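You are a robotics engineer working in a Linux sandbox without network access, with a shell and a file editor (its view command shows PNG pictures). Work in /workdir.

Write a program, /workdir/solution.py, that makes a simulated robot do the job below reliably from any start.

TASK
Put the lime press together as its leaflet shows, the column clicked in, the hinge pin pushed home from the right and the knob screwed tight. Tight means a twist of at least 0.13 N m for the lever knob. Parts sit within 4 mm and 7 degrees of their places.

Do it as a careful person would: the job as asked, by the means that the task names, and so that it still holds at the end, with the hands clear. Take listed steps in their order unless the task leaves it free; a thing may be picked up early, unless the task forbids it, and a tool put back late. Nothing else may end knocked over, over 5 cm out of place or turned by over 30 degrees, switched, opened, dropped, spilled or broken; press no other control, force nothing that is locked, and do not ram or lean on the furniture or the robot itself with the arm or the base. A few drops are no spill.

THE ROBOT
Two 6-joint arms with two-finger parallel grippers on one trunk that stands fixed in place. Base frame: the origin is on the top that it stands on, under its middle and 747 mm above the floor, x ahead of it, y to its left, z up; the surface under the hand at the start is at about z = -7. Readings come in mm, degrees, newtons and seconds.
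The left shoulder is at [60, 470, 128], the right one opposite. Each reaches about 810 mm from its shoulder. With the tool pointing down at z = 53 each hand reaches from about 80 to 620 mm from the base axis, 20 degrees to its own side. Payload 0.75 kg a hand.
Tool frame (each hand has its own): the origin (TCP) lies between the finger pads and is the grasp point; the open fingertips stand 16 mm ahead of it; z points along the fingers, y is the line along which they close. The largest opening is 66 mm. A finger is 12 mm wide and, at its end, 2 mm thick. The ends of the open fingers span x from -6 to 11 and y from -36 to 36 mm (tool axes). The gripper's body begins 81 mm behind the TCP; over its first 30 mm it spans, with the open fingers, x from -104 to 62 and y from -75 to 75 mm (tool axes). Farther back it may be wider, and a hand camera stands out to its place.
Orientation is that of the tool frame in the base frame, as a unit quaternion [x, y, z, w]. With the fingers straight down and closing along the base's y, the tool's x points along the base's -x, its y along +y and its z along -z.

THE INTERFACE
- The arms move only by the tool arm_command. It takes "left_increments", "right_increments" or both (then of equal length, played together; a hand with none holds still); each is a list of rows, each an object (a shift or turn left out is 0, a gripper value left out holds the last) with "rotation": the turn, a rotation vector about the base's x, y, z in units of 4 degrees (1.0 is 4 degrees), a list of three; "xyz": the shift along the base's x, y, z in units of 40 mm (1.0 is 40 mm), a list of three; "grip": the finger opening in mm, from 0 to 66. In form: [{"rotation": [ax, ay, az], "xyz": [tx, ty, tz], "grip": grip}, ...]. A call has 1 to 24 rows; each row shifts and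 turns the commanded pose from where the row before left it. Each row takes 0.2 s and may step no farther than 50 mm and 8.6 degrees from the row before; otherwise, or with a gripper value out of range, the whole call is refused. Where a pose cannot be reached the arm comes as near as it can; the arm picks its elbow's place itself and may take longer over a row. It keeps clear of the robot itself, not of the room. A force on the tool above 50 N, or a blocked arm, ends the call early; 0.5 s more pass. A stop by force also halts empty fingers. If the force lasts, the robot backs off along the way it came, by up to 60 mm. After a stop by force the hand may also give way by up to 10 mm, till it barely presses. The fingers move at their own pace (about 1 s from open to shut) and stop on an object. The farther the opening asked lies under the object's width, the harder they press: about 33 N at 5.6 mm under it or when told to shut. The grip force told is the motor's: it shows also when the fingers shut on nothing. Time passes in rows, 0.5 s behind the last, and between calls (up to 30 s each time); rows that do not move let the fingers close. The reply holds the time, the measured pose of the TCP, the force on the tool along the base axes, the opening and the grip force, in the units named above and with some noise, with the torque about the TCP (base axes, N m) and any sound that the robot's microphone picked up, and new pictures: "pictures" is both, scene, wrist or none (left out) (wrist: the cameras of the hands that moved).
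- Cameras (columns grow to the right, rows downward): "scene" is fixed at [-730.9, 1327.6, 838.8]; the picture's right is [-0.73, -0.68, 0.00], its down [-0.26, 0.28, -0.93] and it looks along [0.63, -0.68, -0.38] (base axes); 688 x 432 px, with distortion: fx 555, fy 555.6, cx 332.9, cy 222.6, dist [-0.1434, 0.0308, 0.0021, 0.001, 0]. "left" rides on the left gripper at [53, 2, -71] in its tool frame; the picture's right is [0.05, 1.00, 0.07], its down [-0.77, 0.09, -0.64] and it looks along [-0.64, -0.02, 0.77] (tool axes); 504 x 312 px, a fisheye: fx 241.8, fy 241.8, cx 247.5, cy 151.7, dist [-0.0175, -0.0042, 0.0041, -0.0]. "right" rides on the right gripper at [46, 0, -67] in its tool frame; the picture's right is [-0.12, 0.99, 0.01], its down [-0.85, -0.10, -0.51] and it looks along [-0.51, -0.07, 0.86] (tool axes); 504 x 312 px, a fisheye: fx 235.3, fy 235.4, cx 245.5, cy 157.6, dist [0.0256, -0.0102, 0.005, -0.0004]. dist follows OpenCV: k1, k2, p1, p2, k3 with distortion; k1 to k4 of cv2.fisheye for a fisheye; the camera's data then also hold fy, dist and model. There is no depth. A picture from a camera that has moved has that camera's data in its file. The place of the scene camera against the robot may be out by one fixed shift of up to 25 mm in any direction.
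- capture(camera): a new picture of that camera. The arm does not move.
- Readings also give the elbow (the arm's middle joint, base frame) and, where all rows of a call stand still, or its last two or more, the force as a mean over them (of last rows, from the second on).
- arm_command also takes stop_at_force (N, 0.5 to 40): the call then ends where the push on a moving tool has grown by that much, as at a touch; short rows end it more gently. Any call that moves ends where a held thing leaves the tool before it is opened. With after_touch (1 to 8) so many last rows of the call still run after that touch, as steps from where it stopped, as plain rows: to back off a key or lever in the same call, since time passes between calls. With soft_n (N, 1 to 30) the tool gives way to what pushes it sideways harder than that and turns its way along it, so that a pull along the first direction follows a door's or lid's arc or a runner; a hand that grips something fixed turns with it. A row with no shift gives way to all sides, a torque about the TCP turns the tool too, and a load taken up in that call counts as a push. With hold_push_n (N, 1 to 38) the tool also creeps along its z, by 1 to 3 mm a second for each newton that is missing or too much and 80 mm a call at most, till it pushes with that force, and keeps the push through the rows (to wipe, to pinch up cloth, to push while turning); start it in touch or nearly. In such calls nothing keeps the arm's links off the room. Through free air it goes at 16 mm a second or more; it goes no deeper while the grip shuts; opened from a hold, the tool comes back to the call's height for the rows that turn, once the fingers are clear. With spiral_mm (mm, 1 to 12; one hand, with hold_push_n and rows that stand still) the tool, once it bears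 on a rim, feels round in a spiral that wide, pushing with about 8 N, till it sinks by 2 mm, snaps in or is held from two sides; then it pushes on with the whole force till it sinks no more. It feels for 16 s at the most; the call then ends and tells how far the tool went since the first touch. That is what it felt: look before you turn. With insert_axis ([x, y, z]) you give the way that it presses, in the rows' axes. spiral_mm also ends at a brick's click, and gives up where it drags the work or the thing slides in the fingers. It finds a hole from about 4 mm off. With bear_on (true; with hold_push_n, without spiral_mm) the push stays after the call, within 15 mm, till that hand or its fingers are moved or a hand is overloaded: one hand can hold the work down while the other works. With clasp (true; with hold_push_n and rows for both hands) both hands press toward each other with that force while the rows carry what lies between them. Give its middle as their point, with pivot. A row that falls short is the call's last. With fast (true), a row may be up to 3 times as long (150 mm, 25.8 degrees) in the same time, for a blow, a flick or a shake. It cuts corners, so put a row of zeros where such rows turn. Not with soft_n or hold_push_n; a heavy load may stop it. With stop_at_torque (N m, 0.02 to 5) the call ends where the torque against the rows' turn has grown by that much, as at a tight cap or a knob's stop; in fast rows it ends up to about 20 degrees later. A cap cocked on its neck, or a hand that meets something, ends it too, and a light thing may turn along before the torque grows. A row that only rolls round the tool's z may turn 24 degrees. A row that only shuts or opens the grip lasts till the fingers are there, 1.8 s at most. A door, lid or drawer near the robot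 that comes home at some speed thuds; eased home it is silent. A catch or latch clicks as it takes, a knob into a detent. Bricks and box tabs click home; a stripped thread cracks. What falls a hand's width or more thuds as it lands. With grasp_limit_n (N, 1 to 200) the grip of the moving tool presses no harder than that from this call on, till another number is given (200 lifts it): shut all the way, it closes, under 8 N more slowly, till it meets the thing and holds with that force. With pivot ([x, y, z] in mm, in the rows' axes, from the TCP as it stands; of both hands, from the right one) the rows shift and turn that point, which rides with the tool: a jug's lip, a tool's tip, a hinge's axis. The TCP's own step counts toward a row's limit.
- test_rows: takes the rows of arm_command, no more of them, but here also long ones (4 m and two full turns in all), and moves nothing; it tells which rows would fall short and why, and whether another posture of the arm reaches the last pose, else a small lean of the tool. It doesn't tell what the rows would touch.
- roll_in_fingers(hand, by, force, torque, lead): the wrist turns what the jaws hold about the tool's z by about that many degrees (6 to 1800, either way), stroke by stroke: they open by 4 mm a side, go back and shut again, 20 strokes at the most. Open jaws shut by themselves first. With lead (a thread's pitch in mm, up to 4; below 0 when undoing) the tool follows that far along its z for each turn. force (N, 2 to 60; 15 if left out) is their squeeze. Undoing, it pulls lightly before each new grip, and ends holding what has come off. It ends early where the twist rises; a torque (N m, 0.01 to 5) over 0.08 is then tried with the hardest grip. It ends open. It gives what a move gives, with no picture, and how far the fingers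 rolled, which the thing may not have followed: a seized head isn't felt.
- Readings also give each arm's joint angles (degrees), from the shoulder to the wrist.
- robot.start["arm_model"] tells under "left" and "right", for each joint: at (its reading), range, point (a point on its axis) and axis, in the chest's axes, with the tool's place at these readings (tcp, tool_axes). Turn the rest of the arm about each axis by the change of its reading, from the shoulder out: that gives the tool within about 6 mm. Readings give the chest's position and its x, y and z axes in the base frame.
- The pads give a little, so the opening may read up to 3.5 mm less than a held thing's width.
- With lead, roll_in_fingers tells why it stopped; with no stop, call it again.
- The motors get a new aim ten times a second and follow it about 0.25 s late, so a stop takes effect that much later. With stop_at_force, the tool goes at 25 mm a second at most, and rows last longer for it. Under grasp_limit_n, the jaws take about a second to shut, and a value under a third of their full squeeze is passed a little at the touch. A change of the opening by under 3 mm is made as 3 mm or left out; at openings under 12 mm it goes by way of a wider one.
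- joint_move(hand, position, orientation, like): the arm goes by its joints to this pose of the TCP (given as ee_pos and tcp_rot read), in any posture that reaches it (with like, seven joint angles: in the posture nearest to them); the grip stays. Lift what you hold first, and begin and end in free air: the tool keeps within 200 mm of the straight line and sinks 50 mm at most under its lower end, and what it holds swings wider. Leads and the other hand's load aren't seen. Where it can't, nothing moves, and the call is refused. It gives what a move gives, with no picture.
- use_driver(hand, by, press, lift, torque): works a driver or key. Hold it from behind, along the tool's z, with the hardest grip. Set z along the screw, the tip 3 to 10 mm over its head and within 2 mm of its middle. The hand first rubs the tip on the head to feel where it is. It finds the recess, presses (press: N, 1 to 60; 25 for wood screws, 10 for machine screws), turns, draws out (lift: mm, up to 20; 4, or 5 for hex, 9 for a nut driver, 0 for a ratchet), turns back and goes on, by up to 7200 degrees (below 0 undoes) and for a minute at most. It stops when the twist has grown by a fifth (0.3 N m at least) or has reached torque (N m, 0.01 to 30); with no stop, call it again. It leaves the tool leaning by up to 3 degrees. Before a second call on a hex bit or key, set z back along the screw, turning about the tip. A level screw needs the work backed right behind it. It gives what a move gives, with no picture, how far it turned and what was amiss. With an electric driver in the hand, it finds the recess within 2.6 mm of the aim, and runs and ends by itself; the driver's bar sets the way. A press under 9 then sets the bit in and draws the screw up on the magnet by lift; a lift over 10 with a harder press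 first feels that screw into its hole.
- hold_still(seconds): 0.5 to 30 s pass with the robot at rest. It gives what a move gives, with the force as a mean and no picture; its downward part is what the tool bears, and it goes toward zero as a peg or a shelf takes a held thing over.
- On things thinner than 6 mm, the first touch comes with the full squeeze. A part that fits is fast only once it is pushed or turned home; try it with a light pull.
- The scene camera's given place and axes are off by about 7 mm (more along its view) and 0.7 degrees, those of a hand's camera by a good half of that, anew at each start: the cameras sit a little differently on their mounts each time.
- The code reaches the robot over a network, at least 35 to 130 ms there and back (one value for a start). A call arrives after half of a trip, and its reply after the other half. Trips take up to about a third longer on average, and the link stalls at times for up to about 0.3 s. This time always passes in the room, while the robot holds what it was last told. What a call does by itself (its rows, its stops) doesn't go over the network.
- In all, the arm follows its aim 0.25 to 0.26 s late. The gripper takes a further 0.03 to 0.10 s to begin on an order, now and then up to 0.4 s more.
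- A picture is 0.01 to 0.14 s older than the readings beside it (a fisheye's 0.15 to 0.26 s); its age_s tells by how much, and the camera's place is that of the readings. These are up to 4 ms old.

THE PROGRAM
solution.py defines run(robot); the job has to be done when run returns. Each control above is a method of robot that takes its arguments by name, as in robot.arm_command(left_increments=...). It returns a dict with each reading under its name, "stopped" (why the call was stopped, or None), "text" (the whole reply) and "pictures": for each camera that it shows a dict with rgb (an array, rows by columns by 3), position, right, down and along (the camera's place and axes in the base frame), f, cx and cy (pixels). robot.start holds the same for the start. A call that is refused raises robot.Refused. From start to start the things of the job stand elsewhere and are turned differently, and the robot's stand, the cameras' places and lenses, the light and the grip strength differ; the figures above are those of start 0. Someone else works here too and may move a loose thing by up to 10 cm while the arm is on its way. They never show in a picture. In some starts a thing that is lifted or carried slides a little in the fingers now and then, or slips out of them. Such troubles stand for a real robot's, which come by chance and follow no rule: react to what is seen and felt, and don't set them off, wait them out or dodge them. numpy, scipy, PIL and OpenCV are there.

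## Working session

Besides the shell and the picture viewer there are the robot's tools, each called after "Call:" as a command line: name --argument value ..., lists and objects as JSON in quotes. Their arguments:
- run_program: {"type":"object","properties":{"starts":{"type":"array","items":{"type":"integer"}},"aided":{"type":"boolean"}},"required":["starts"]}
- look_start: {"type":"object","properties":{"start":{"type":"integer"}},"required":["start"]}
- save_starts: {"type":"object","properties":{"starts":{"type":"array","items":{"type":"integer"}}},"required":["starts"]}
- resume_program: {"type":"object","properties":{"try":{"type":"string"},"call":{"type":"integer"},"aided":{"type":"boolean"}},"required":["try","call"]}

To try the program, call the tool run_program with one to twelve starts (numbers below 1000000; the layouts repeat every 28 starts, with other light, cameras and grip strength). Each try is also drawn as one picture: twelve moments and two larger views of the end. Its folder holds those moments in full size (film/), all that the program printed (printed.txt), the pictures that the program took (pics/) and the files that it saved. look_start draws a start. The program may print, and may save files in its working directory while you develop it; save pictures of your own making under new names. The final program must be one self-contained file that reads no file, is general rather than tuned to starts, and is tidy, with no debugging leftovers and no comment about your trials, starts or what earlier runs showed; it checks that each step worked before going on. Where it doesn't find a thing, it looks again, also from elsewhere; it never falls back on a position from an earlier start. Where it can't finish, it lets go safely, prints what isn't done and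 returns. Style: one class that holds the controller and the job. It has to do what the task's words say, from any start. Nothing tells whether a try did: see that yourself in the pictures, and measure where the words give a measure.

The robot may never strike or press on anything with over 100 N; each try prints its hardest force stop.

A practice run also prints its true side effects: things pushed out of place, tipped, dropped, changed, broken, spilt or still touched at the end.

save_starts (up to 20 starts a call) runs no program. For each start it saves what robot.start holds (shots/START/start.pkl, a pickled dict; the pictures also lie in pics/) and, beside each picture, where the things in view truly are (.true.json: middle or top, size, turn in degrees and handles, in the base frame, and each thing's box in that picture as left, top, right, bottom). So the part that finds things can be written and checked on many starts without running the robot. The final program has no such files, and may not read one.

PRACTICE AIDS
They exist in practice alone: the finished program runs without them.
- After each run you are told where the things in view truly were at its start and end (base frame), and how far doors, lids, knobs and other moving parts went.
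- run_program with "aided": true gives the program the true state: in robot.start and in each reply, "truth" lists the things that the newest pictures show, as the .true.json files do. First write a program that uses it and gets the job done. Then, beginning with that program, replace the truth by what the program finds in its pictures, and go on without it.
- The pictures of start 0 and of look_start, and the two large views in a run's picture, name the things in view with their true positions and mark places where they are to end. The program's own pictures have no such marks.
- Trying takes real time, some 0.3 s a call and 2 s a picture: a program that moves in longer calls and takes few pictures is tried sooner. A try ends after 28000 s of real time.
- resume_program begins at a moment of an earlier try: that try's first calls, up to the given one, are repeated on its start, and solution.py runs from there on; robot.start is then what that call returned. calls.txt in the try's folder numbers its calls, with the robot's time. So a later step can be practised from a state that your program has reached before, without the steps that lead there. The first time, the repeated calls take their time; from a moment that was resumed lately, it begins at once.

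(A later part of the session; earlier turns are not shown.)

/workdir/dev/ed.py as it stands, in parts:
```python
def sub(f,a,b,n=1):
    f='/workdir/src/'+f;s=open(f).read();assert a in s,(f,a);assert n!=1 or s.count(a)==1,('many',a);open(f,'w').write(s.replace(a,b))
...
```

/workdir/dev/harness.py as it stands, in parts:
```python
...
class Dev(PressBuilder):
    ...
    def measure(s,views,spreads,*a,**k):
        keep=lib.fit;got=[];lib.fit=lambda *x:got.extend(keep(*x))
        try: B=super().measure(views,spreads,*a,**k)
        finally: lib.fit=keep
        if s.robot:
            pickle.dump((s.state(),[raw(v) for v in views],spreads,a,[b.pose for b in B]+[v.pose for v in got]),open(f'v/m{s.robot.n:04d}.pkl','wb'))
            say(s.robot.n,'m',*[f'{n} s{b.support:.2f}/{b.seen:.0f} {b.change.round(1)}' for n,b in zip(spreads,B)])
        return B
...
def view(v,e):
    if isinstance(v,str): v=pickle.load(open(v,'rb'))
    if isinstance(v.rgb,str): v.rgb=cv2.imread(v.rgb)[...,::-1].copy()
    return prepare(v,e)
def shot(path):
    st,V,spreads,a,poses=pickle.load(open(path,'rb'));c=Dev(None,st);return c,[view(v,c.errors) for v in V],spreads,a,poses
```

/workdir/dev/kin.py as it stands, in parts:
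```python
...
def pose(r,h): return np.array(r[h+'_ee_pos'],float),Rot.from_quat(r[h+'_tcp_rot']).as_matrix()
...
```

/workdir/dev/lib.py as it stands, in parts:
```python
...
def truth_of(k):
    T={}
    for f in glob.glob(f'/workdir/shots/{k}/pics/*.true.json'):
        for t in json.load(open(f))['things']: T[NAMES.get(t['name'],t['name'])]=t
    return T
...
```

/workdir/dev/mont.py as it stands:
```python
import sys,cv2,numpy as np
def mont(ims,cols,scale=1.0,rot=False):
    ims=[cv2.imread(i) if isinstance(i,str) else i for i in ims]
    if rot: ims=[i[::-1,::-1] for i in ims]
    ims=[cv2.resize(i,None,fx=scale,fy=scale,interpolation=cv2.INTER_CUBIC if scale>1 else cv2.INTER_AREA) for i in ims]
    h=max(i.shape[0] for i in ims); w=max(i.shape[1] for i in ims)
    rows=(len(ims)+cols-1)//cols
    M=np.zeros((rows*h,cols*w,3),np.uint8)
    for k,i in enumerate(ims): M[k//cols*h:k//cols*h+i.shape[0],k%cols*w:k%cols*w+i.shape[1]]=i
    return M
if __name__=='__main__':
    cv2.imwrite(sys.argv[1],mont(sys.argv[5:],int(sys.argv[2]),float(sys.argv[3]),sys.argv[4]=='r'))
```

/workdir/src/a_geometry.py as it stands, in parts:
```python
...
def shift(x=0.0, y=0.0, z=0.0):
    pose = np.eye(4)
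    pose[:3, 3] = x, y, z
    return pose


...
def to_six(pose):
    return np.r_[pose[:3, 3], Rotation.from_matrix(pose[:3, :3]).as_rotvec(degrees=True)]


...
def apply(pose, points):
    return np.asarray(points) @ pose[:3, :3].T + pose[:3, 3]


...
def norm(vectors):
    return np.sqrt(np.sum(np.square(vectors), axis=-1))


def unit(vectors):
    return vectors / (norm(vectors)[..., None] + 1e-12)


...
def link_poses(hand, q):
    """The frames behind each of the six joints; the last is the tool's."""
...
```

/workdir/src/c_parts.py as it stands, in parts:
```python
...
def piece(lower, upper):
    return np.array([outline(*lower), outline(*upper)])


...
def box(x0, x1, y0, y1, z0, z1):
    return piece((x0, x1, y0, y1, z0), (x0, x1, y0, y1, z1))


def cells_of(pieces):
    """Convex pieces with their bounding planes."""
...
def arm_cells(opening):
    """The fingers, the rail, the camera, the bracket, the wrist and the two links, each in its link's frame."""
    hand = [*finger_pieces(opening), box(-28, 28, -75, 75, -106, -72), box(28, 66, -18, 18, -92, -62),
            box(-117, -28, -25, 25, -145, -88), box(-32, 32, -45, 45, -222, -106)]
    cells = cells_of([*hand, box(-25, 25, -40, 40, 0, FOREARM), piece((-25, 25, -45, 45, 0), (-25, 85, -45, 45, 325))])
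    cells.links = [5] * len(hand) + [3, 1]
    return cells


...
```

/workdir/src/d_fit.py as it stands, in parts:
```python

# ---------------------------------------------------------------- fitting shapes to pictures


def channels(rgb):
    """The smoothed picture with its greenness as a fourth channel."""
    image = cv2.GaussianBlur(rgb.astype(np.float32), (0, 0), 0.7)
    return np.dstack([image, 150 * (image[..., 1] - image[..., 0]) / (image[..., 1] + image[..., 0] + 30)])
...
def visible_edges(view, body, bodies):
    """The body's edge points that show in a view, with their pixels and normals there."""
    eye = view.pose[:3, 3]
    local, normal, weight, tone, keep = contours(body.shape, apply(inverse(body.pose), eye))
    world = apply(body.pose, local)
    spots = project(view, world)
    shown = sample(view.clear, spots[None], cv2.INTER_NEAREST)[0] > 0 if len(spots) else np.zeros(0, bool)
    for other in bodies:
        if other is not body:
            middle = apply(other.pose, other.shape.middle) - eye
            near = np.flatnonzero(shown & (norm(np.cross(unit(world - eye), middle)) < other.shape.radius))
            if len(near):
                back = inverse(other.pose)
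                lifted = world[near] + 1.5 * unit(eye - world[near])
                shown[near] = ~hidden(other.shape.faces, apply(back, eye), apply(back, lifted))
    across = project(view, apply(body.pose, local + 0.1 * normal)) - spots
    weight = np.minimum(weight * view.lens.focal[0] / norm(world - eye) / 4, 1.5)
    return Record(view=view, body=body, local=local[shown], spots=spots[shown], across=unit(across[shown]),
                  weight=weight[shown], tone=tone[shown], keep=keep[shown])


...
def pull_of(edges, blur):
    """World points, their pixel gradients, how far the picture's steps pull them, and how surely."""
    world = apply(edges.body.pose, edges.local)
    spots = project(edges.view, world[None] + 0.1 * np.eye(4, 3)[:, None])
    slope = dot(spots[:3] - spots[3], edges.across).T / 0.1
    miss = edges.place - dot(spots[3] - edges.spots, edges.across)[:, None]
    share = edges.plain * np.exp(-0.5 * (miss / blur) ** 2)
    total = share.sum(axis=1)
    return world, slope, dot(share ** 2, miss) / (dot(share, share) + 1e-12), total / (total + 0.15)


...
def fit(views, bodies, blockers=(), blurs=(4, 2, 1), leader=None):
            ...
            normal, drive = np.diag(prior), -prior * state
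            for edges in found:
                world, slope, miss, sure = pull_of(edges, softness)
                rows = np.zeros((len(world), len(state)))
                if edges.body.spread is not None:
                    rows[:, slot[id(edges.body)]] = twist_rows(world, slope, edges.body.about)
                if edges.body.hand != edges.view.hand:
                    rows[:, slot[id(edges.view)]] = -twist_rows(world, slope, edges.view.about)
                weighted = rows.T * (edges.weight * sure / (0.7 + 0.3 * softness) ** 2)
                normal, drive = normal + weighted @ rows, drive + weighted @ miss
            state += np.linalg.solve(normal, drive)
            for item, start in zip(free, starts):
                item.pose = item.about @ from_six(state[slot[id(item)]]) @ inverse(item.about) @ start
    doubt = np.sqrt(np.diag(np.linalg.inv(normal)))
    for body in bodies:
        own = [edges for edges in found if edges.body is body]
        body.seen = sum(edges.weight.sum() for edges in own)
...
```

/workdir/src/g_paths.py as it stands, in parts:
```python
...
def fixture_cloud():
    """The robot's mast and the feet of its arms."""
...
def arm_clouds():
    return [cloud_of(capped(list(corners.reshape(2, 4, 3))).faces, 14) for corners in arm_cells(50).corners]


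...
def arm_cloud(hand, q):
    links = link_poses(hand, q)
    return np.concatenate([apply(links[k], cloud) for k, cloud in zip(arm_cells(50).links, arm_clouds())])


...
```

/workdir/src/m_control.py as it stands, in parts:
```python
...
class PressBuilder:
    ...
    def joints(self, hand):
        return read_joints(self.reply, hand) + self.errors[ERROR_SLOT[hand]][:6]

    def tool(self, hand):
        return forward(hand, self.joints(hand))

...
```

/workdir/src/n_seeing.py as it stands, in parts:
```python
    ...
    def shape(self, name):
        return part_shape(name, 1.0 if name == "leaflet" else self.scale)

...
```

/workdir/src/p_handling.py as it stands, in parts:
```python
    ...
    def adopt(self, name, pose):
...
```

```bash
cd /workdir && cat dev/harness.py dev/whole.py dev/ed.py dev/sm dev/lg dev/show.py dev/calls.py dev/mock.py dev/t11.py dev/t12.py; ls runs | tail -12
```

```text
"""Development wrapper: counts calls, logs them, saves states and fits."""
import lib,traceback
from lib import *
class Spy:
    def __init__(s,r,n=0): s.r=r;s.start=r.start;s.Refused=r.Refused;s.n=n;s.log=[];s.truth={}
    def __getattr__(s,k):
        def f(**kw):
            rep=getattr(s.r,k)(**kw);s.n+=1;s.log.append((s.n,k,kw,{a:b for a,b in rep.items() if a not in('pictures','text') and (a!='truth' or k=='capture')}))
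            for t in rep.get('truth') or []: s.truth[NAMES.get(t['name'],t['name'])]=t
            if rep.get('stopped'): say(s.n,'STOPPED',rep['stopped'])
            if rep.get('heard'): say(s.n,'HEARD',rep['heard'])
            return rep
        return f
_out=None
def say(*a):
    global _out
    if _out is None: _out=open('log.txt','a')
    print(*[np.round(x,2) if isinstance(x,(float,np.ndarray)) else x for x in a],file=_out,flush=True)
def raw(v): return Record(**{**{k:x for k,x in vars(v).items() if k not in('image','clear')},'rgb':os.getcwd()+f'/v/{v.n}.png'})
class Dev(PressBuilder):
    def __init__(s,robot,state=None):
        if robot: os.makedirs('v',exist_ok=True);lib.print=lambda *a:(say(s.robot.n,'!!',*a))
        if state is None: super().__init__(Spy(robot))
        else: s.restore(pickle.load(open(state,'rb')) if isinstance(state,str) else state);s.robot=Spy(robot,s.n) if robot else None;s.reply=robot.start if robot else s.last
    def state(s):
        d={k:x for k,x in vars(s).items() if k not in('robot','reply','things','shots','fitted')}
        d['things']={n:Record(**{**vars(b),'shape':None}) for n,b in s.things.items()};d['n']=s.robot.n;d['truth']=s.robot.truth;d['last']={a:b for a,b in s.reply.items() if a not in('pictures','truth')};return pickle.loads(pickle.dumps(d))
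    def restore(s,d):
        vars(s).update(d)
        for n,b in s.things.items(): b.shape=s.shape(n)
    def save(s,tag): pickle.dump(s.state(),open(f'state_{tag}.pkl','wb'));say('==',tag,'call',s.robot.n,'t',s.reply['time'],'cpu',round(time.process_time()))
    def look(s,h):
        v=super().look(h);v.n=s.robot.n;cv2.imwrite(f'v/{v.n}.png',v.rgb[...,::-1]);pickle.dump(raw(v),open(f'v/{v.n}.pkl','wb'));return v
    def measure(s,views,spreads,*a,**k):
        keep=lib.fit;got=[];lib.fit=lambda *x:got.extend(keep(*x))
        try: B=super().measure(views,spreads,*a,**k)
        finally: lib.fit=keep
        if s.robot:
            pickle.dump((s.state(),[raw(v) for v in views],spreads,a,[b.pose for b in B]+[v.pose for v in got]),open(f'v/m{s.robot.n:04d}.pkl','wb'))
            say(s.robot.n,'m',*[f'{n} s{b.support:.2f}/{b.seen:.0f} {b.change.round(1)}' for n,b in zip(spreads,B)])
        return B
    def advance(s,hand,goal,*a,**k):
        n=s.robot.n;r=super().advance(hand,goal,*a,**k);say(s.robot.n,f'adv {r:.1f} n{s.robot.n-n}',step_between(s.tool(hand),goal)[:3].round(1),'F',np.round(s.reply[hand+'_force']).astype(int));return r
    def set_grip(s,hand,*a,**k):
        r=super().set_grip(hand,*a,**k);a[0]<1 and say(s.robot.n,'grip',s.opening(hand),s.reply[hand+'_gripper_force']);return r
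    def explore(s):
        super().explore();say('scale',s.scale,'table',s.table,*[f'{n[:3]}{b.support*100:.0f}' for n,b in s.things.items()]);s.save('survey')
    def site_for_press(s):
        r=super().site_for_press();say('site',r.path[-1][:2,3],heading(r.path[-1][:2,0]),r.blocking,len(r.path),r.cost);return r
    def grasp(s,n,w):
        say(s.robot.n,'# grasp',n,w.hand,f'c{w.cost:.1f}',to_six(w.grip.tool).round());s.save(f'{s.robot.n}');super().grasp(n,w)
    def fit_part(s,n): s.save(f'{n}_{s.robot.n}');super().fit_part(n);say(s.robot.n,'## fitted',n,np.array(s.off_seat(n)))
    def line_up(s,n): s.save(f'{n}_taken_{s.robot.n}');super().line_up(n);s.save(f'{n}_lined_{s.robot.n}')
    def take_stock(s,n): s.save(f'stock_{s.robot.n}');super().take_stock(n)
    def stroke(s,*a): r=super().stroke(*a);say(s.robot.n,'stroke',np.array(r));return r
def guarded(c,f):
    try: f()
    except Exception: say('!! CRASH','\n'.join(l[:160] for l in traceback.format_exc(-4).split('\n')[1:] if l.strip(' ^~')))
    c.save('end');pickle.dump(c.robot.log,open('calls.pkl','wb'))
def view(v,e):
    if isinstance(v,str): v=pickle.load(open(v,'rb'))
    if isinstance(v.rgb,str): v.rgb=cv2.imread(v.rgb)[...,::-1].copy()
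    return prepare(v,e)
def shot(path):
    st,V,spreads,a,poses=pickle.load(open(path,'rb'));c=Dev(None,st);return c,[view(v,c.errors) for v in V],spreads,a,poses
import sys; sys.path.insert(0,'/workdir/dev')
from harness import *
def run(robot):
    c=Dev(robot);guarded(c,c.build)
def sub(f,a,b,n=1):
    f='/workdir/src/'+f;s=open(f).read();assert a in s,(f,a);assert n!=1 or s.count(a)==1,('many',a);open(f,'w').write(s.replace(a,b))
def between(f,a,b,new):
    f='/workdir/src/'+f;s=open(f).read();i=s.index(a);j=s.index(b,i+1) if b else len(s);open(f,'w').write(s[:i]+new+s[j:])
def redef(f,new):
    """replace the def whose name starts new"""
    import re
    new=new.strip('\n');head=re.search(r'^( *)def (\w+)\(',new,re.M);ind=head.group(1)
    f='/workdir/src/'+f;L=open(f).read().split('\n');i=next(k for k,l in enumerate(L) if l.startswith(head.group(0)))
    j=next((k for k in range(i+1,len(L)) if L[k].strip() and len(L[k])-len(L[k].lstrip())<=len(ind)),len(L))
    while not L[j-1].strip(): j-=1
    open(f,'w').write('\n'.join(L[:i]+new.split('\n')+L[j:]))
#!/bin/bash
# summary of runs
for d in /workdir/runs/${1}*; do echo "$(basename $d): $(grep -E '^scale|^site|!!|## fitted|STOPPED|HEARD|== end' $d/log.txt | sed 's/^[0-9]* ## fitted \(...\)[a-z]* /\1/;s/Trying again, as//;s/  */ /g;s/\[ /[/g;s/\(\.[0-9]\)[0-9]/\1/g' | cut -c1-${2:-110} | tr '\n' '|')"; done
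#!/bin/bash
# lg RUN [from to]
d=$(ls -d /workdir/runs/${1} /workdir/runs/${1}* 2>/dev/null | if [ -d "/workdir/runs/${1}" ] && [ -n "$1" ]; then head -1; else tail -1; fi)
sed 's/  */ /g;s/\[ /[/g;s/ \]/]/g;s/np.float64//g;s/-0\. /0 /g;s/-0\.\]/0]/g;s/\([0-9]\)\. /\1 /g;s/\([0-9]\)\.\]/\1]/g;s/\([[ -]\)0\./\1./g' $d/log.txt | awk -v a=${2:-0} -v b=${3:-99999} '{if ($1 ~ /^[0-9]+$/) n=$1; if (n+0>=a && n+0<=b && ($1!="==" || $2=="end")) print}'
"""show.py RUN call[n][:zoomhalf] ... : overlays of saved measurements (n = no marks)"""
from harness import *
d=sorted(glob.glob(f'/workdir/runs/{sys.argv[1]}*'))[0];ims=[];zoom=any(':' in a for a in sys.argv[2:])
for a in sys.argv[2:]:
    a,_,z=a.partition(':');n=int(a.rstrip('n'));c,V,sp,_,poses=shot(f'{d}/v/m{n:04d}.pkl');B=[body_of(press_shape(tuple(c.done),c.scale) if k=='press' else c.shape(k),p) for k,p in zip(sp,poses)];k0=list(sp)[0]
    for v,p in zip(V,poses[len(sp):]): v.pose=p
    for v in V:
        im=overlay(v,B,*((apply(B[0].pose,c.scale*np.array(NOSES.get(k0,(0,0,0)))),float(z),380) if z else (None,None,504)),blockers=[b for k,b in c.things.items() if k not in sp and not('press' in sp and k in c.done)]+c.hands(),draw='n' not in a);cv2.putText(im,f'{n} {v.hand}',(4,14),0,.5,(255,255,255));ims.append(im)
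cv2.imwrite('/tmp/a.png',mont(ims,min(len(ims),4 if zoom else 2 if len(ims) in(2,4) else 3)))
from harness import *
d=sorted(glob.glob(f'/workdir/runs/{sys.argv[1]}*'))[0];h=sys.argv[2]
for n,k,kw,r in pickle.load(open(d+'/calls.pkl','rb')):
    if int(sys.argv[3])<=n<=int(sys.argv[4]) and k!='capture':
        R=kw.get(h+'_increments',[]);print(n,k[:4],len(R),'cmd',40*np.sum([x['xyz'] for x in R],axis=0).round(3) if R else '','pos',r[h+'_ee_pos'],'q',read_joints(r,h),'F',r[h+'_force'],'o',r[h+'_opening'],r[h+'_gripper_force'],r['stopped'] or '')
from lib import *
class Mock:
    class Refused(Exception): pass
    def __init__(s,k):
        s.start=pickle.load(open(f'/workdir/shots/{k}/start.pkl','rb'));s.T={h:read_tool(s.start,h) for h in HANDS};s.g={h:66. for h in HANDS};s.t=0;s.calls=0;s.pics=0;s.width={h:0 for h in HANDS}
    def reply(s):
        r=dict(stopped=None,text='',time=s.t,pictures={});s.calls+=1
        for h in HANDS:
            q=joints_for(h,s.T[h],-.9);assert q is not None
            r.update({h+'_ee_pos':s.T[h][:3,3],h+'_tcp_rot':Rotation.from_matrix(s.T[h][:3,:3]).as_quat(),h+'_joint angles':np.insert(q*JOINT_SIGN[h],2,0),h+'_opening':max(s.g[h],s.width[h]),h+'_force':[0,0,0],h+'_gripper_force':20})
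        return r
    def arm_command(s,**k):
        for h in HANDS:
            for r in k.get(h+'_increments',[]):
                six=np.r_[np.array(r.get('xyz',[0,0,0]))*40.,np.array(r.get('rotation',[0,0,0]))*4.];assert norm(six[:3])<=50 and norm(six[3:])<=8.6,six
                s.T[h]=stepped(s.T[h],six);s.g[h]=r.get('grip',s.g[h]);s.t+=.2
        s.t+=.6;return s.reply()
    def hold_still(s,seconds): s.t+=seconds;return s.reply()
    def capture(s,camera): s.pics+=1;return s.start
from lib import *
for k in map(int,sys.argv[1:]):
    c,T=true_world(k);t=time.time();s=c.site_for_press();P=s.path[-1];o=f'{k} t{time.time()-t:.0f} {P[0,3]:.0f},{P[1,3]:.0f},{heading(P[:2,0]):.0f} n{len(s.path)} c{s.cost:.0f} '
    for n in s.blocking:
        m=c.move_aside(n,P,s.path);o+=f'[{n}:{m.hand[0]}{m.cost:.0f}]' if m else f'[{n} NONE]'
        if m: c.things[n].pose=m.goal
    c.things['base'].pose=P
    for n in SEATS:
        cl=c.obstacles(without=[n]);W=c.ways(n,c.things[n].pose,cl);m=c.best_move(n,W,c.seat(n),cl,True,c.fitting_cost(n,P,None)+DETOUR[n]+1);o+=f' {n[:3]}:'
        if not m:
            a=c.move_aside(n,P);o+=f'({a.hand[0]}{a.cost:.0f})' if a else ''
            if a: m=c.best_move(n,c.ways(n,a.goal,cl),c.seat(n),cl,True)
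        o+=f'{m.hand[0]}{m.cost:.0f}' if m else f'NONE({len(W)})';c.things[n].pose=c.seat(n)
    print(o,f'T{time.time()-t:.0f}',flush=True)
from lib import *
c,T=true_world(11)
for n in list(c.things):
    if n not in('base',): del c.things[n]
G=[g for g in grips_for('pin',c.scale) if g.width>10]
def tilt(g): return np.degrees(np.arctan2(g.tool[0,2],-g.tool[2,2]))
print([(round(tilt(g)),int(g.tool[1,1]),round(g.cost,1)) for g in G if abs(tilt(g))<80])
def brace(h,L,cloud):
    opts=[]
    for way,t,roll in itertools.product(range(15,166,25),(30,45,60,72),range(0,360,45)):
        R=turn('z',way)@turn('y',-t)@DOWN@turn('z',roll)
        if R[1,2]<.45: continue
        tool=L@shift(0,-CHEEK_Y,24)@R@shift(-2.5,0,-16);q=joints_for(h,tool,8);s=strain(q)
        if s<8: opts.append((s,way,t,roll,q))
    for s,way,t,roll,q in sorted(opts,key=lambda o:o[0]):
        if arm_room(h,q,0,cloud,c.table)>14: return s,way,t,roll
    return 99,0,0,0
for pos in ((300,0),(220,-100)):
  for yaw in range(0,360,30):
    B=shift(*pos,c.table)@turn('z',yaw);L=B@c.in_press('lever');S=B@c.in_press('pin');o=f'{pos} {yaw:3d}: '
    for h in HANDS:
        for flip,tl in ((1,0),(-1,0),(1,20)):
            g=next(g for g in G if round(tilt(g))==tl and int(round(g.tool[1,1]))==flip);best=(99,)
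            for sp in symmetries('pin',c.scale):
                q=joints_for(h,S@shift(-20)@sp@g.tool,5);s=strain(q)
                if s<min(6,best[0]) and sp[2,2]>.7:
                    b=brace(OTHER[h],L,np.ascontiguousarray(arm_cloud(h,q).T));best=min(best,(s+b[0],*b[1:]))
            o+=f' {h[0]}{flip:+d}/{tl}:{best[0]:4.1f}'
    print(o,flush=True)
029_start11
030_start11
031_start11
032_start11
033_start11
034_start11
035_start11
036_start11
037_start1
037_start11
037_start6
037_start9
```

```bash
cd /workdir && cat dev/lib.py; ls runs/037_start1 | head -40; dev/sm 037; cat dev/t8.py
```

```text
import pickle,sys,glob,time,os
sys.path.insert(0,'/workdir/dev')
os.environ.setdefault('OPENBLAS_NUM_THREADS','1')
import linecache
_src=''.join(open(_f).read() for _f in sorted(glob.glob('/workdir/src/*.py')));linecache.cache['SRC']=(len(_src),None,_src.splitlines(True),'SRC');exec(compile(_src,'SRC','exec'))
from mont import mont
np.set_printoptions(precision=2,suppress=True,linewidth=200)
NAMES={'lime press base':'base','steel juice cup':'cup','funnel holder':'holder','press funnel':'funnel','strainer cone':'cone','return spring':'spring','press head':'head','press lever':'lever','hinge pin':'pin','press column':'column','lever knob':'knob','press parts rack':'rack'}
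def rawview(s,pose):
    p=s['pic'];img=channels(p['rgb'])
    dark=(cv2.GaussianBlur(p['rgb'].max(2),(0,0),2)<62).astype(np.uint8)&(img[...,1]<img[...,0]*1.2+3);dark=cv2.morphologyEx(dark,cv2.MORPH_OPEN,np.ones((5,5)));n,lab,st,_=cv2.connectedComponentsWithStats(dark)
    bad=np.isin(lab,[i for i in range(1,n) if st[i,4]>3000]);bad[[0,-1]]=1;bad[:,[0,-1]]=1
    return Record(hand=s['cam'],lens=lens_of(p),pose=pose,image=img,rgb=p['rgb'],clear=1-cv2.dilate(bad.astype(np.uint8),np.ones((9,9))),grain=5.,tag=s['tag'])
def load11():
    S=sum([pickle.load(open(f'/workdir/runs/{d}/log.pkl','rb'))['shots'] for d in ['005_start11','006_start11']],[])
    C=pickle.load(open('/workdir/dev/cal11.pkl','rb'))[0][0][1]
    return S,[rawview(s,c) for s,c in zip(S,C)]
def overlay(v,bodies,centre=None,half=None,n=480,blockers=(),draw=True):
    if centre is None: x0=y0=0;k=n/504;size=(n,int(312*k))
    else:
        c=project(v,np.array(centre,float));h=half*v.lens.focal[0]/norm(centre-v.pose[:3,3]);x0,y0=c-h;k=n/(2*h);size=(n,n)
    im=cv2.warpAffine(np.ascontiguousarray(v.rgb[...,::-1]),np.array([[k,0,-k*x0],[0,k,-k*y0]]),size,flags=cv2.INTER_CUBIC)
    for i,b in enumerate(bodies if draw else []):
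        e=visible_edges(v,b,[*bodies,*blockers])
        for s in (e.spots-[x0,y0])*k: cv2.circle(im,(int(s[0]*16),int(s[1]*16)),14,[(255,0,255),(0,0,255),(255,255,0),(0,255,255),(255,80,0)][i%5],-1,cv2.LINE_AA,4)
    return np.ascontiguousarray(im[::-1,::-1])
def plane(v,F,xr,yr,k=6,grid=10):
    x=np.arange(xr[0],xr[1],1/k);y=np.arange(yr[1],yr[0],-1/k);W=apply(F,np.stack(np.broadcast_arrays(x[None],y[:,None],0),-1))
    im=sample(np.ascontiguousarray(v.rgb[...,::-1]),project(v,W),cv2.INTER_CUBIC)
    for gx in range(int(np.ceil(xr[0]/grid))*grid,xr[1],grid):
        cv2.putText(im,str(gx),(int((gx-xr[0])*k)-6,10),0,.35,(255,255,255))
        for gy in range(int(np.ceil(yr[0]/grid))*grid,yr[1],grid):
            cv2.drawMarker(im,(int((gx-xr[0])*k),int((yr[1]-gy)*k)),(255,0,255),0,4)
            cv2.putText(im,str(gy),(0,int((yr[1]-gy)*k)+3),0,.35,(255,255,255))
    return im
import json
def from_pics(d,start):
    st=pickle.load(open(f'/workdir/shots/{start}/start.pkl','rb'));S=[]
    for f in sorted(glob.glob(d+'/pics/*.json'))[3:]:
        p=json.load(open(f));h=f.split('_')[-1][:-5]
        if h not in HANDS: continue
        p['rgb']=cv2.imread(f[:-4]+'png')[...,::-1].copy();m=inverse(read_tool(st,h))@camera_pose(st['pictures'][h])
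        S.append(dict(cam=h,pic=p,tag='',mount=m,q=joints_for(h,camera_pose(p)@inverse(m),-3)))
    return S
def truth_of(k):
    T={}
    for f in glob.glob(f'/workdir/shots/{k}/pics/*.true.json'):
        for t in json.load(open(f))['things']: T[NAMES.get(t['name'],t['name'])]=t
    return T
def true11():
    S,V=load11();o,MT=pickle.load(open('/workdir/dev/cal11.pkl','rb'));o=o[0][0]
    for s,v in zip(S,V):
        i=12*HANDS.index(v.hand);v.clear=clear_of_fingers(v.lens,MT[v.hand]@from_six(o[i+6:i+12]),s['read'][v.hand+'_opening'],v.rgb.shape)
    return S,V
def masked(v):
    im=(255*(v.rgb[...,::-1]/255.)**.6).astype(np.uint8).copy();cv2.drawContours(im,cv2.findContours(v.clear,cv2.RETR_LIST,1)[0],-1,(255,0,255));return im
K12=[0,1,3,6,9,10,13,15,18,19,22,26]
def survey_of(k): return pickle.load(open(f'/workdir/runs/011_start{k}/survey.pkl','rb'))[0]
def true_pose(n,t,s):
    z=t['foot_top_z'][0];P=shift(*t['centre'][:2],z)
    if n=='pin': return P@turn('z',t['yaw']+180)@shift(-9.15*s)
    if n=='leaflet': return P@turn('z',t['yaw']+90)@shift(-t['size'][1]/2)
    return P@turn('z',t['yaw']-90)@shift(-s*dict(base=50,holder=45.6,head=42.5,lever=72.8).get(n,0))
def cal_of(k,f='cal12.pkl'):
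    V=survey_of(k);e,z,L=pickle.load(open('/workdir/dev/'+f,'rb'))[k][:3]
    sights=[finger_sight([v for v in V if v.hand==h]) for h in HANDS]
    for v in V: prepare(v,e)
    return V,e,sights,[Record(a=V[i],b=V[j],one=a,two=b) for i,j,a,b in L]
def true_world(k):
    from mock import Mock
    c=PressBuilder(Mock(k));T=truth_of(k);T.update(json.load(open('/workdir/dev/extra_truth.json')).get(str(k),{}) if os.path.exists('/workdir/dev/extra_truth.json') else {});T['leaflet']=T.get('lime press leaflet');c.scale=T['base']['size'][1]/160;c.table=T['base']['foot_top_z'][0]
    for n in ('base',*SEATS,'leaflet'):
        if T.get(n): c.things[n]=body_of(c.shape(n),true_pose(n,T[n],c.scale));c.things[n].pose[2,3]=max(c.things[n].pose[2,3],c.table)
    y=T['column']['yaw']%180-270;c.things['rack']=body_of(c.shape('rack'),shift(*T['column']['centre'][:2],c.table)@turn('z',y)@shift(*-c.scale*COLUMN_IN_RACK[:2]))
    return c,T
calls.pkl
calls.txt
film
film.png
log.txt
pics
printed.txt
solution.py
state_163.pkl
state_54.pkl
state_87.pkl
state_column_163.pkl
state_column_326.pkl
state_column_376.pkl
state_column_87.pkl
state_column_lined_118.pkl
state_column_taken_102.pkl
state_end.pkl
state_stock_153.pkl
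state_stock_256.pkl
state_stock_326.pkl
state_stock_376.pkl
state_survey.pkl
v
037_start1: scale 0.9 table 0.5 bas58 hol71 hea64 lea68 rac66 col66 lev60 cup62 fun54 con59 spr59 kno82 pin67|site [260.1 50.0] -75.6 [] 8 21.2|144 HEARD snap|153 !! the column is 4 mm and 1 degrees off its seat.|256 !! the column doesn't click in.|326 !! no hand can move the column.|376 !! no hand can move the column.|424 STOPPED stopped in row 8 (right hand): the arm was blocked (hand on something outside); the commanded pose|424 !! Giving up, as the right arm was stopped: stopped in row 8 (right hand): the arm was blocked (hand on so|== end call 426 t 645.1 cpu 57|
037_start11: scale 1.0 table -2.8 bas72 hol69 hea63 lea71 rac70 col67 lev59 cup60 fun57 con62 spr57 kno84 pin65|site [306.3 0.7] -89.9 [] 9 22.5|167 HEARD snap|176 !! the column is 4 mm and 3 degrees off its seat.|186 !! the left arm has no free path.|187 !! Giving up, as the left arm has no free path. Not fitted: column, cup, holder, funnel, cone, spring, hea|187 !! The left hand isn't clear, as the left arm has no free path.|== end call 188 t 268.8 cpu 49|
037_start6: scale 1.0 table -3.6 bas73 hol70 hea66 lea81 rac66 col64 lev59 cup63 fun51 con52 spr60 kno84 pin61|site [126.7 13.7] -44.9 ['cup'] 19 27.4|208 HEARD snap|col[-0.8 0.9 1.0]|cup[0.6 0.7 0.9]|428 !! the holder catches on the column.|hol[0.4 0.2 0.7]|612 !! the funnel is 7 mm and 7 degrees off its seat.|fun[-0.4 1.7 0.9]|699 !! the press isn't where it was.|799 !! the cone doesn't show in its place.|809 !! no hand can move the cone.|819 !! no hand can move the cone.|829 !! no hand can move the cone.|839 !! Giving up, as no hand can move the cone. Not fitted: cone, spring, head, lever, pin, knob|== end call 841 t 1029.2 cpu 73|
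037_start9: scale 1.0 table -7.0 bas57 hol70 hea64 lea79 rac66 col69 lev56 cup56 fun52 con55 spr41 kno82 pin49|site [226.4 -94.4] -45.2 [] 6 20.3|155 HEARD snap|col[-0.0 0.9 0.7]|169 !! the cup isn't where it was.|199 !! no hand can move the cup.|229 !! no hand can move the cup.|259 !! no hand can move the cup.|288 !! no hand can move the cup.|318 !! Giving up, as no hand can move the cup. Not fitted: cup, holder, funnel, cone, spring, head, lever, pin|== end call 320 t 571.8 cpu 68|
from lib import *
from mock import Mock
for k in map(int,sys.argv[1:]):
    c=PressBuilder(Mock(k));V=[prepare(v,c.errors) for v in survey_of(k)];T=truth_of(k);t=time.time()
    c.calibrate_on(V);t1=time.time();c.find_surroundings(V);t2=time.time();c.find_small_parts(V,(*ROUND,"pin"));s=c.scale
    off=step_between(true_pose('base',T['base'],s),c.things['base'].pose)[:3];o=f'{k} t{t1-t:.0f}+{t2-t1:.0f}+{time.time()-t2:.0f} cl{len(c.clutter)//3} ymin{c.clutter[:,1].min(initial=999):.0f} '
    for n,b in c.things.items():
        if n in T:
            e=step_between(true_pose(n,T[n],s),b.pose)-np.r_[off,0,0,0];o+=f"{n[:3]} {b.support*100:.0f} e{norm(e[:3]):.0f}"+('' if n in ROUND or abs(wrap(2*e[5]))<4 else f' y{e[5]:.0f}')+(f' tilt{angle_between(b.pose[:3,2],UP):.0f}/{T[n]["tilt"]}' if angle_between(b.pose[:3,2],UP)>3 or T[n]['tilt']>3 else '')+'|'
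    print(o,flush=True)
```

View /workdir/start0/pics/000_scene.png

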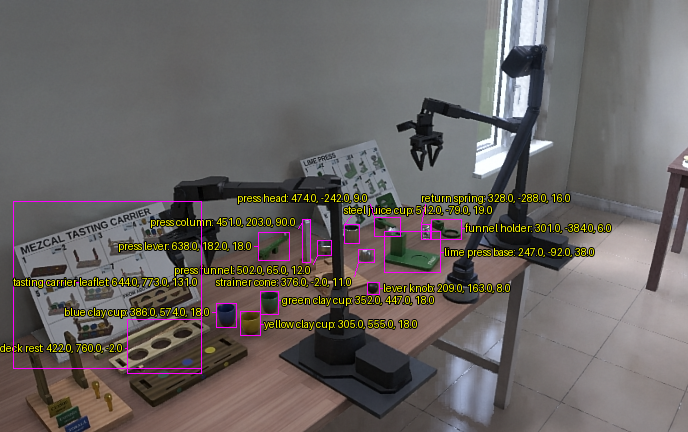

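```bash
cd /workdir/dev && cat > /tmp/p.py <<'E'
import sys; sys.path.insert(0,'/workdir/dev')
from harness import *
c=Dev(None,'/workdir/runs/037_start1/state_column_lined_118.pkl')
p=np.array([341,-112,306])
for n,b in c.things.items():
    W=apply(b.pose,b.shape.cloud);print(n,norm(W-p).min().round(),to_six(b.pose))
print(norm(fixture_cloud()-p).min(),norm(c.clutter-p).min())
for h in HANDS: print(h,norm(arm_cloud(h,c.joints(h))-p).min(),c.tool(h)[:3,3])
print([ (x.min(0),x.max(0)) for x in arm_clouds()])
print(c.truth.get('lime press leaflet'))
E
python3 /tmp/p.py
```

```text
base 276.0 [257.82  51.61  -1.32   0.12   0.23 -75.01]
holder 299.0 [ 423.45 -196.32   -1.59    0.26    0.58 -170.43]
head 326.0 [ 183.67   -9.43   -1.73    0.18   -0.51 -115.35]
leaflet 302.0 [ 476.74 -344.19   -3.3     2.25   -2.59   -6.59]
rack 353.0 [432.89 139.12  -2.39  -0.2   -0.29 173.93]
column 184.0 [257.11  51.93  91.58   0.02   0.12 -74.82]
lever 365.0 [248.41 127.04  -1.67  -0.61  -0.2  143.42]
cup 275.0 [ 244.28 -180.9     0.12    0.14   -0.58    0.87]
funnel 454.0 [482.91 254.12  -0.87   0.68   0.44  -4.45]
cone 418.0 [ 379.65 -431.16    1.38   -0.23    0.12   -0.69]
spring 338.0 [ 158.6  -247.52    0.44   -1.1     0.59    1.1 ]
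knob 408.0 [100.26  76.98  -1.04   0.01   0.01  -0.51]
pin 492.0 [341.15 289.43  -0.5    5.43  -0.11 178.54]
372.98939781168707 528.1059998221921
left 0.5568799512192277 [256.41  54.79 187.93]
right 284.99743158582953 [ 289.17 -428.84  358.69]
[(array([-22.7,  25. , -42. ]), array([20. , 52.6, 16. ])), (array([-22.7, -52.6, -42. ]), array([ 20., -25.,  16.])), (array([-27. ,  30.6, -62. ]), array([ 29.,  59., -42.])), (array([-27., -59., -62.]), array([ 29. , -30.6, -42. ])), (array([-20.,  29., -78.]), array([ 22.,  59., -62.])), (array([-20., -59., -78.]), array([ 22., -29., -62.])), (array([ -28.,  -75., -106.]), array([ 28.,  75., -72.])), (array([ 28., -18., -92.]), array([ 66.,  18., -62.])), (array([-117.,  -25., -145.]), array([-28.,  25., -88.])), (array([ -32.,  -45., -222.]), array([  32.,   45., -106.])), (array([-25., -40.,   0.]), array([ 25.,  40., 300.])), (array([-25., -45.,   0.]), array([ 85.,  45., 325.]))]
{'name': 'lime press leaflet', 'centre': [563.0, -352.0, 130.0], 'size': [413.0, 189.0, 261.0], 'yaw': -98.0, 'tilt': 0, 'foot_top_z': [-1.0, 260.0]}
```

```bash
cd /workdir/dev && cat > /tmp/p.py <<'E'
import sys; sys.path.insert(0,'/workdir/dev')
from harness import *
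c=Dev(None,'/workdir/runs/037_start1/state_column_lined_118.pkl')
p=np.array([341,-112,306])
q=c.joints('left');print(q);L=link_poses('left',q)
for l in L: print(l[:3,3])
for k,cl in zip(arm_cells(50).links,arm_clouds()):
    W=apply(L[k],cl);i=norm(W-p).argmin();print(k,norm(W-p).min().round(),cl[i])
print(c.tool('left'))
E
python3 /tmp/p.py
```

```text
[-61.22  -0.5  105.45 -12.16  41.32  20.22]
[ 60. 470. 128.]
[ 60. 470. 128.]
[ 87.42 420.08 428.51]
[226.98 166.04 351.14]
[226.98 166.04 351.14]
[256.41  54.79 187.93]
5 202.0 [-22.7  30.6 -42. ]
5 213.0 [-22.7 -30.6 -42. ]
5 201.0 [-23.   30.6 -42. ]
5 213.0 [-23.  -30.6 -42. ]
5 210.0 [-20.  29. -62.]
5 220.0 [-20. -29. -62.]
5 210.0 [-28.  75. -72.]
5 257.0 [ 28.  18. -62.]
5 140.0 [-117.   25.  -88.]
5 219.0 [ -32.   45. -106.]
3 1.0 [-25. -40. 300.]
1 580.0 [ 75.27 -29.92 272.3 ]
[[ -0.22   0.97   0.15 256.41]
 [  0.79   0.26  -0.56  54.79]
 [ -0.58  -0.    -0.82 187.93]
 [  0.     0.     0.     1.  ]]
```

```bash
cd /workdir/dev && python3 - <<'E'
from ed import *
sub('c_parts.py','''    cells = cells_of([*hand, box(-25, 25, -40, 40, 0, FOREARM), piece((-25, 25, -45, 45, 0), (-25, 85, -45, 45, 325))])''','''    upper_arm = piece((-25, 25, -45, 45, 0), (-25, 85, -45, 45, 325))
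    cells = cells_of([*hand, box(-25, 25, -40, 40, -FOREARM, 0), upper_arm])''')
E
(python3 t11.py 0 3 4 20 26 9 > /tmp/o1.txt &  python3 t11.py 1 6 11 22 2 5 > /tmp/o2.txt; wait); cat /tmp/o1.txt /tmp/o2.txt
```

```text
0 t12 200,29,-135 n8 c26  col:l1 cup:r0 hol:r4 fun:l3 con:r3 spr:r1 hea:r0 lev:l1 pin:NONE(0) kno:(l0)r0 T15
3 t10 290,-80,158 n3 c23  col:l1 cup:r0 hol:r4 fun:l2 con:r3 spr:r1 hea:r1 lev:l2 pin:(l3)r2 kno:(r7)r1 T31
4 t11 194,-47,-62 n14 c23  col:l1 cup:r0 hol:r2 fun:r5 con:r3 spr:r1 hea:r2 lev:r6 pin:l2 kno:(l7)r0 T13
20 t10 296,-51,175 n15 c26 [knob:r0] col:l1 cup:r0 hol:r2 fun:l2 con:r3 spr:r1 hea:r0 lev:l2 pin:(l2)r2 kno:r0 T30
26 t9 394,-106,-158 n8 c29  col:r2 cup:r0 hol:(r10)r1 fun:l6 con:r3 spr:r1 hea:r0 lev:(r7)r0 pin:(l10)r2 kno:(r6)r0 T33
9 t10 261,-53,-55 n7 c21 [knob:r0] col:l0 cup:r0 hol:r2 fun:r3 con:r3 spr:r1 hea:r0 lev:r3 pin:l1 kno:r0 T12
1 t9 255,52,-76 n8 c16  col:l1 cup:r0 hol:r2 fun:l2 con:r3 spr:r1 hea:r2 lev:l3 pin:l2 kno:r1 T11
6 t9 324,38,-95 n9 c19  col:l1 cup:r0 hol:r1 fun:l4 con:r3 spr:r1 hea:r2 lev:l2 pin:l2 kno:(l6)r0 T11
11 t11 304,5,-89 n9 c15  col:l0 cup:r0 hol:r1 fun:r3 con:r3 spr:r1 hea:r1 lev:r1 pin:l2 kno:(l6)r0 T13
22 t10 343,19,-87 n9 c19  col:l1 cup:r0 hol:r1 fun:l6 con:r3 spr:l1 hea:r1 lev:l1 pin:l2 kno:(r6)r1 T12
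2 t9 309,-26,-71 n26 c22 [cone:r2] col:l1 cup:r0 hol:r3 fun:r2 con:r3 spr:l1 hea:r0 lev:l1 pin:l3 kno:r0 T13
5 t8 195,-109,-74 n17 c16  col:l1 cup:r0 hol:r1 fun:r2 con:r3 spr:r0 hea:r0 lev:r1 pin:l2 kno:(r7)r0 T10
```

```bash
cd /workdir/dev && (python3 t11.py 7 8 10 12 13 14 15 16 > /tmp/o1.txt &  python3 t11.py 17 18 19 21 23 24 25 27 > /tmp/o2.txt; wait); cat /tmp/o1.txt /tmp/o2.txt; python3 - <<'E'
from lib import *
T=truth_of(0)
for n in ('pin','rack','column','funnel','lever','knob'): print(T.get(n))
E
```

```text
7 t10 299,3,-88 n11 c20  col:l1 cup:r0 hol:r2 fun:l6 con:r3 spr:r1 hea:r0 lev:r1 pin:l2 kno:r0 T12
8 t10 248,45,-90 n10 c18  col:l1 cup:r0 hol:r1 fun:l2 con:r3 spr:r1 hea:r0 lev:l1 pin:l2 kno:(l0)r1 T12
10 t13 301,-81,159 n9 c20  col:l1 cup:r0 hol:(r10)r1 fun:r2 con:r3 spr:r0 hea:r1 lev:l1 pin:(l3)r2 kno:r0 T40
12 t10 295,-56,-83 n11 c16  col:l0 cup:r0 hol:r1 fun:r2 con:r3 spr:r0 hea:r1 lev:r3 pin:l2 kno:r0 T12
13 t10 171,-33,-127 n22 c19  col:l1 cup:r0 hol:r2 fun:l3 con:r3 spr:r1 hea:r0 lev:l2 pin:r2 kno:(r8)r0 T13
14 t10 300,-4,-94 n7 c16  col:l1 cup:r0 hol:r2 fun:r3 con:r3 spr:r1 hea:r0 lev:r1 pin:l2 kno:r0 T12
15 t10 274,47,-81 n19 c17  col:l1 cup:r0 hol:r1 fun:l2 con:r3 spr:l0 hea:r1 lev:l0 pin:l3 kno:r0 T12
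16 t10 132,-140,131 n26 c24  col:l1 cup:r1 hol:r2 fun:l2 con:r3 spr:r1 hea:r0 lev:l1 pin:(l2)r2 kno:(r6)r0 T29
17 t11 278,-4,-78 n11 c21  col:l1 cup:r0 hol:r2 fun:r2 con:r3 spr:r1 hea:r2 lev:l1 pin:l2 kno:(l0)r1 T13
18 t10 312,-37,-92 n8 c22  col:l0 cup:r0 hol:r2 fun:r5 con:r3 spr:r1 hea:r0 lev:l2 pin:(l8)l2 kno:r0 T27
19 t9 390,-50,-170 n7 c24  col:l2 cup:r0 hol:r4 fun:l2 con:r3 spr:r1 hea:r1 lev:r1 pin:(l11)r2 kno:(r6)r1 T27
21 t10 384,-73,169 n14 c27  col:l1 cup:r0 hol:r5 fun:r2 con:r3 spr:r1 hea:r2 lev:l3 pin:(l2)r2 kno:(l6)r1 T29
23 t11 127,46,-59 n23 c18 [cone:r2] col:l1 cup:l1 hol:r1 fun:l2 con:r3 spr:l1 hea:r0 lev:l0 pin:l2 kno:(r7)r0 T15
24 t11 324,-61,166 n17 c24  col:l1 cup:r0 hol:(l1)r1 fun:l2 con:r3 spr:r1 hea:r0 lev:l2 pin:(l2)r2 kno:(l0)r1 T28
25 t10 335,-110,154 n3 c25  col:l1 cup:r0 hol:r5 fun:l2 con:r3 spr:r1 hea:r0 lev:r1 pin:(l8)r1 kno:r2 T25
27 t10 320,50,-88 n17 c25  col:l1 cup:r0 hol:r3 fun:l4 con:r3 spr:r1 hea:r1 lev:l3 pin:l3 kno:r2 T12
{'name': 'hinge pin', 'centre': [355.0, 202.0, 12.0], 'size': [48.0, 19.0, 19.0], 'yaw': 65.0, 'tilt': 0, 'foot_top_z': [3.0, 22.0], 'box': [14, 54, 27, 68]}
None
{'name': 'press column', 'centre': [451.0, 203.0, 90.0], 'size': [15.0, 21.0, 174.0], 'yaw': 75.0, 'tilt': 0, 'foot_top_z': [3.0, 177.0], 'box': [-21, 99, 28, 156]}
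{'name': 'press funnel', 'centre': [502.0, 65.0, 12.0], 'size': [62.0, 62.0, 40.0], 'yaw': -128.0, 'tilt': 0, 'foot_top_z': [-7.0, 32.0], 'box': [-1, 108, 19, 136]}
{'name': 'press lever', 'centre': [638.0, 182.0, 18.0], 'size': [24.0, 179.0, 51.0], 'yaw': 17.0, 'tilt': 0, 'foot_top_z': [-7.0, 44.0]}
{'name': 'lever knob', 'centre': [209.0, 163.0, 8.0], 'size': [33.0, 33.0, 31.0], 'yaw': -103.0, 'tilt': 0, 'foot_top_z': [-7.0, 23.0]}
```

```bash
cd /workdir/dev && python3 - <<'E'
from ed import *
sub('d_fit.py','''    weight = np.minimum(weight * view.lens.focal[0] / norm(world - eye) / 4, 1.5)
    return Record(view=view, body=body, local=local[shown], spots=spots[shown], across=unit(across[shown]),
                  weight=weight[shown], tone=tone[shown], keep=keep[shown])''','''    zoom = view.lens.focal[0] / norm(world[shown] - eye)
    return Record(view=view, body=body, local=local[shown], spots=spots[shown], across=unit(across[shown]),
                  weight=np.minimum(weight[shown] * zoom / 4, 1.5), tone=tone[shown], slop=SHAPE_SLOP * zoom,
                  keep=keep[shown])''')
sub('d_fit.py','''    share = edges.plain * np.exp(-0.5 * (miss / blur) ** 2)''','''    share = edges.plain * np.exp(-0.5 * miss ** 2 / (blur ** 2 + edges.slop[:, None] ** 2))''')
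sub('d_fit.py','''(edges.weight * sure / (0.7 + 0.3 * softness) ** 2)''','''(edges.weight * sure / ((0.7 + 0.3 * softness) ** 2 + edges.slop ** 2))''')
sub('d_fit.py','''fitting shapes to pictures

''','''fitting shapes to pictures

# How far the true edge of a part may lie from that of its shape.
SHAPE_SLOP = 0.25

''')
E
cat > t13.py <<'E'
"""support of true fits against fits started 45 mm away"""
from harness import *
import collections
R=collections.defaultdict(list)
for f in sorted(glob.glob(f'/workdir/runs/{sys.argv[1]}*/v/m*.pkl')):
    c,V,sp,a,poses=shot(f)
    if len(sp)>1: continue
    n=list(sp)[0];b=c.things['base' if n=='press' else n];key=n+('H' if b.hand else '')+str(len(V));c.adopt(n,poses[0]);P=poses[0]
    t=c.measure(V,sp,(3,1.5))[0];w=[]
    for d in ((35,0,0),(0,35,0),(-25,-25,0)):
        if b.hand: break
        c.adopt(n,shift(*d)@P);g=c.measure(V,sp,(12,6,3,1.5))[0]
        if norm(g.pose[:3,3]-P[:3,3])>10 and g.seen>10: w.append(g.support)
    R[key].append(f'{t.support*100:.0f}/{max(w,default=0)*100:.0f}({t.seen:.0f})')
for k in sorted(R): print(k,*R[k])
E
time python3 t13.py 037
```

```text
base1 69/28(284) 72/23(250) 69/24(222) 67/26(232) 70/34(235) 71/19(227) 64/23(238) 68/21(242)
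column1 79/21(125) 74/40(171) 41/57(93) 73/69(155) 72/41(97) 78/45(113)
column2 77/56(130) 73/48(241) 0/0(0) 30/41(240) 27/26(284) 75/39(256) 77/37(181) 78/41(103) 77/45(246)
columnH1 82/0(99) 78/0(102) 82/0(112) 37/0(91) 74/0(145) 75/0(146) 78/0(106) 76/0(106) 82/0(111) 81/0(112)
cone1 55/22(90) 61/20(94) 58/26(97)
cone2 26/30(48) 46/21(97) 54/27(47) 58/31(55) 47/33(47) 46/27(42)
coneH1 43/0(94) 45/0(100) 45/0(98) 51/0(96) 49/0(101)
cup1 72/21(164) 73/28(168) 75/29(168) 17/30(1)
cup2 75/28(168) 65/22(34) 69/32(13) 57/31(6) 68/32(13) 60/31(7)
cupH1 71/0(160) 71/0(160) 67/0(160) 73/0(161)
funnel1 73/17(208) 58/16(222)
funnel2 68/13(214) 52/27(201) 62/18(223)
funnelH1 64/0(203) 51/0(203) 46/0(210) 57/0(204)
holder1 70/20(201) 69/17(193) 70/22(220) 70/19(232) 70/17(232)
holder2 66/40(81) 60/21(244)
holderH1 70/0(257) 69/0(255) 29/0(228) 24/0(228) 26/0(230) 26/0(247) 26/0(243)
press2 77/41(60) 11/14(226) 25/16(328) 24/17(336) 76/49(133) 76/0(40) 69/27(143) 64/33(103) 67/56(110) 55/21(151) 61/21(201) 46/24(329) 55/26(398) 71/21(129)
real	0m13.471s
user	0m12.868s
sys	0m0.592s
```

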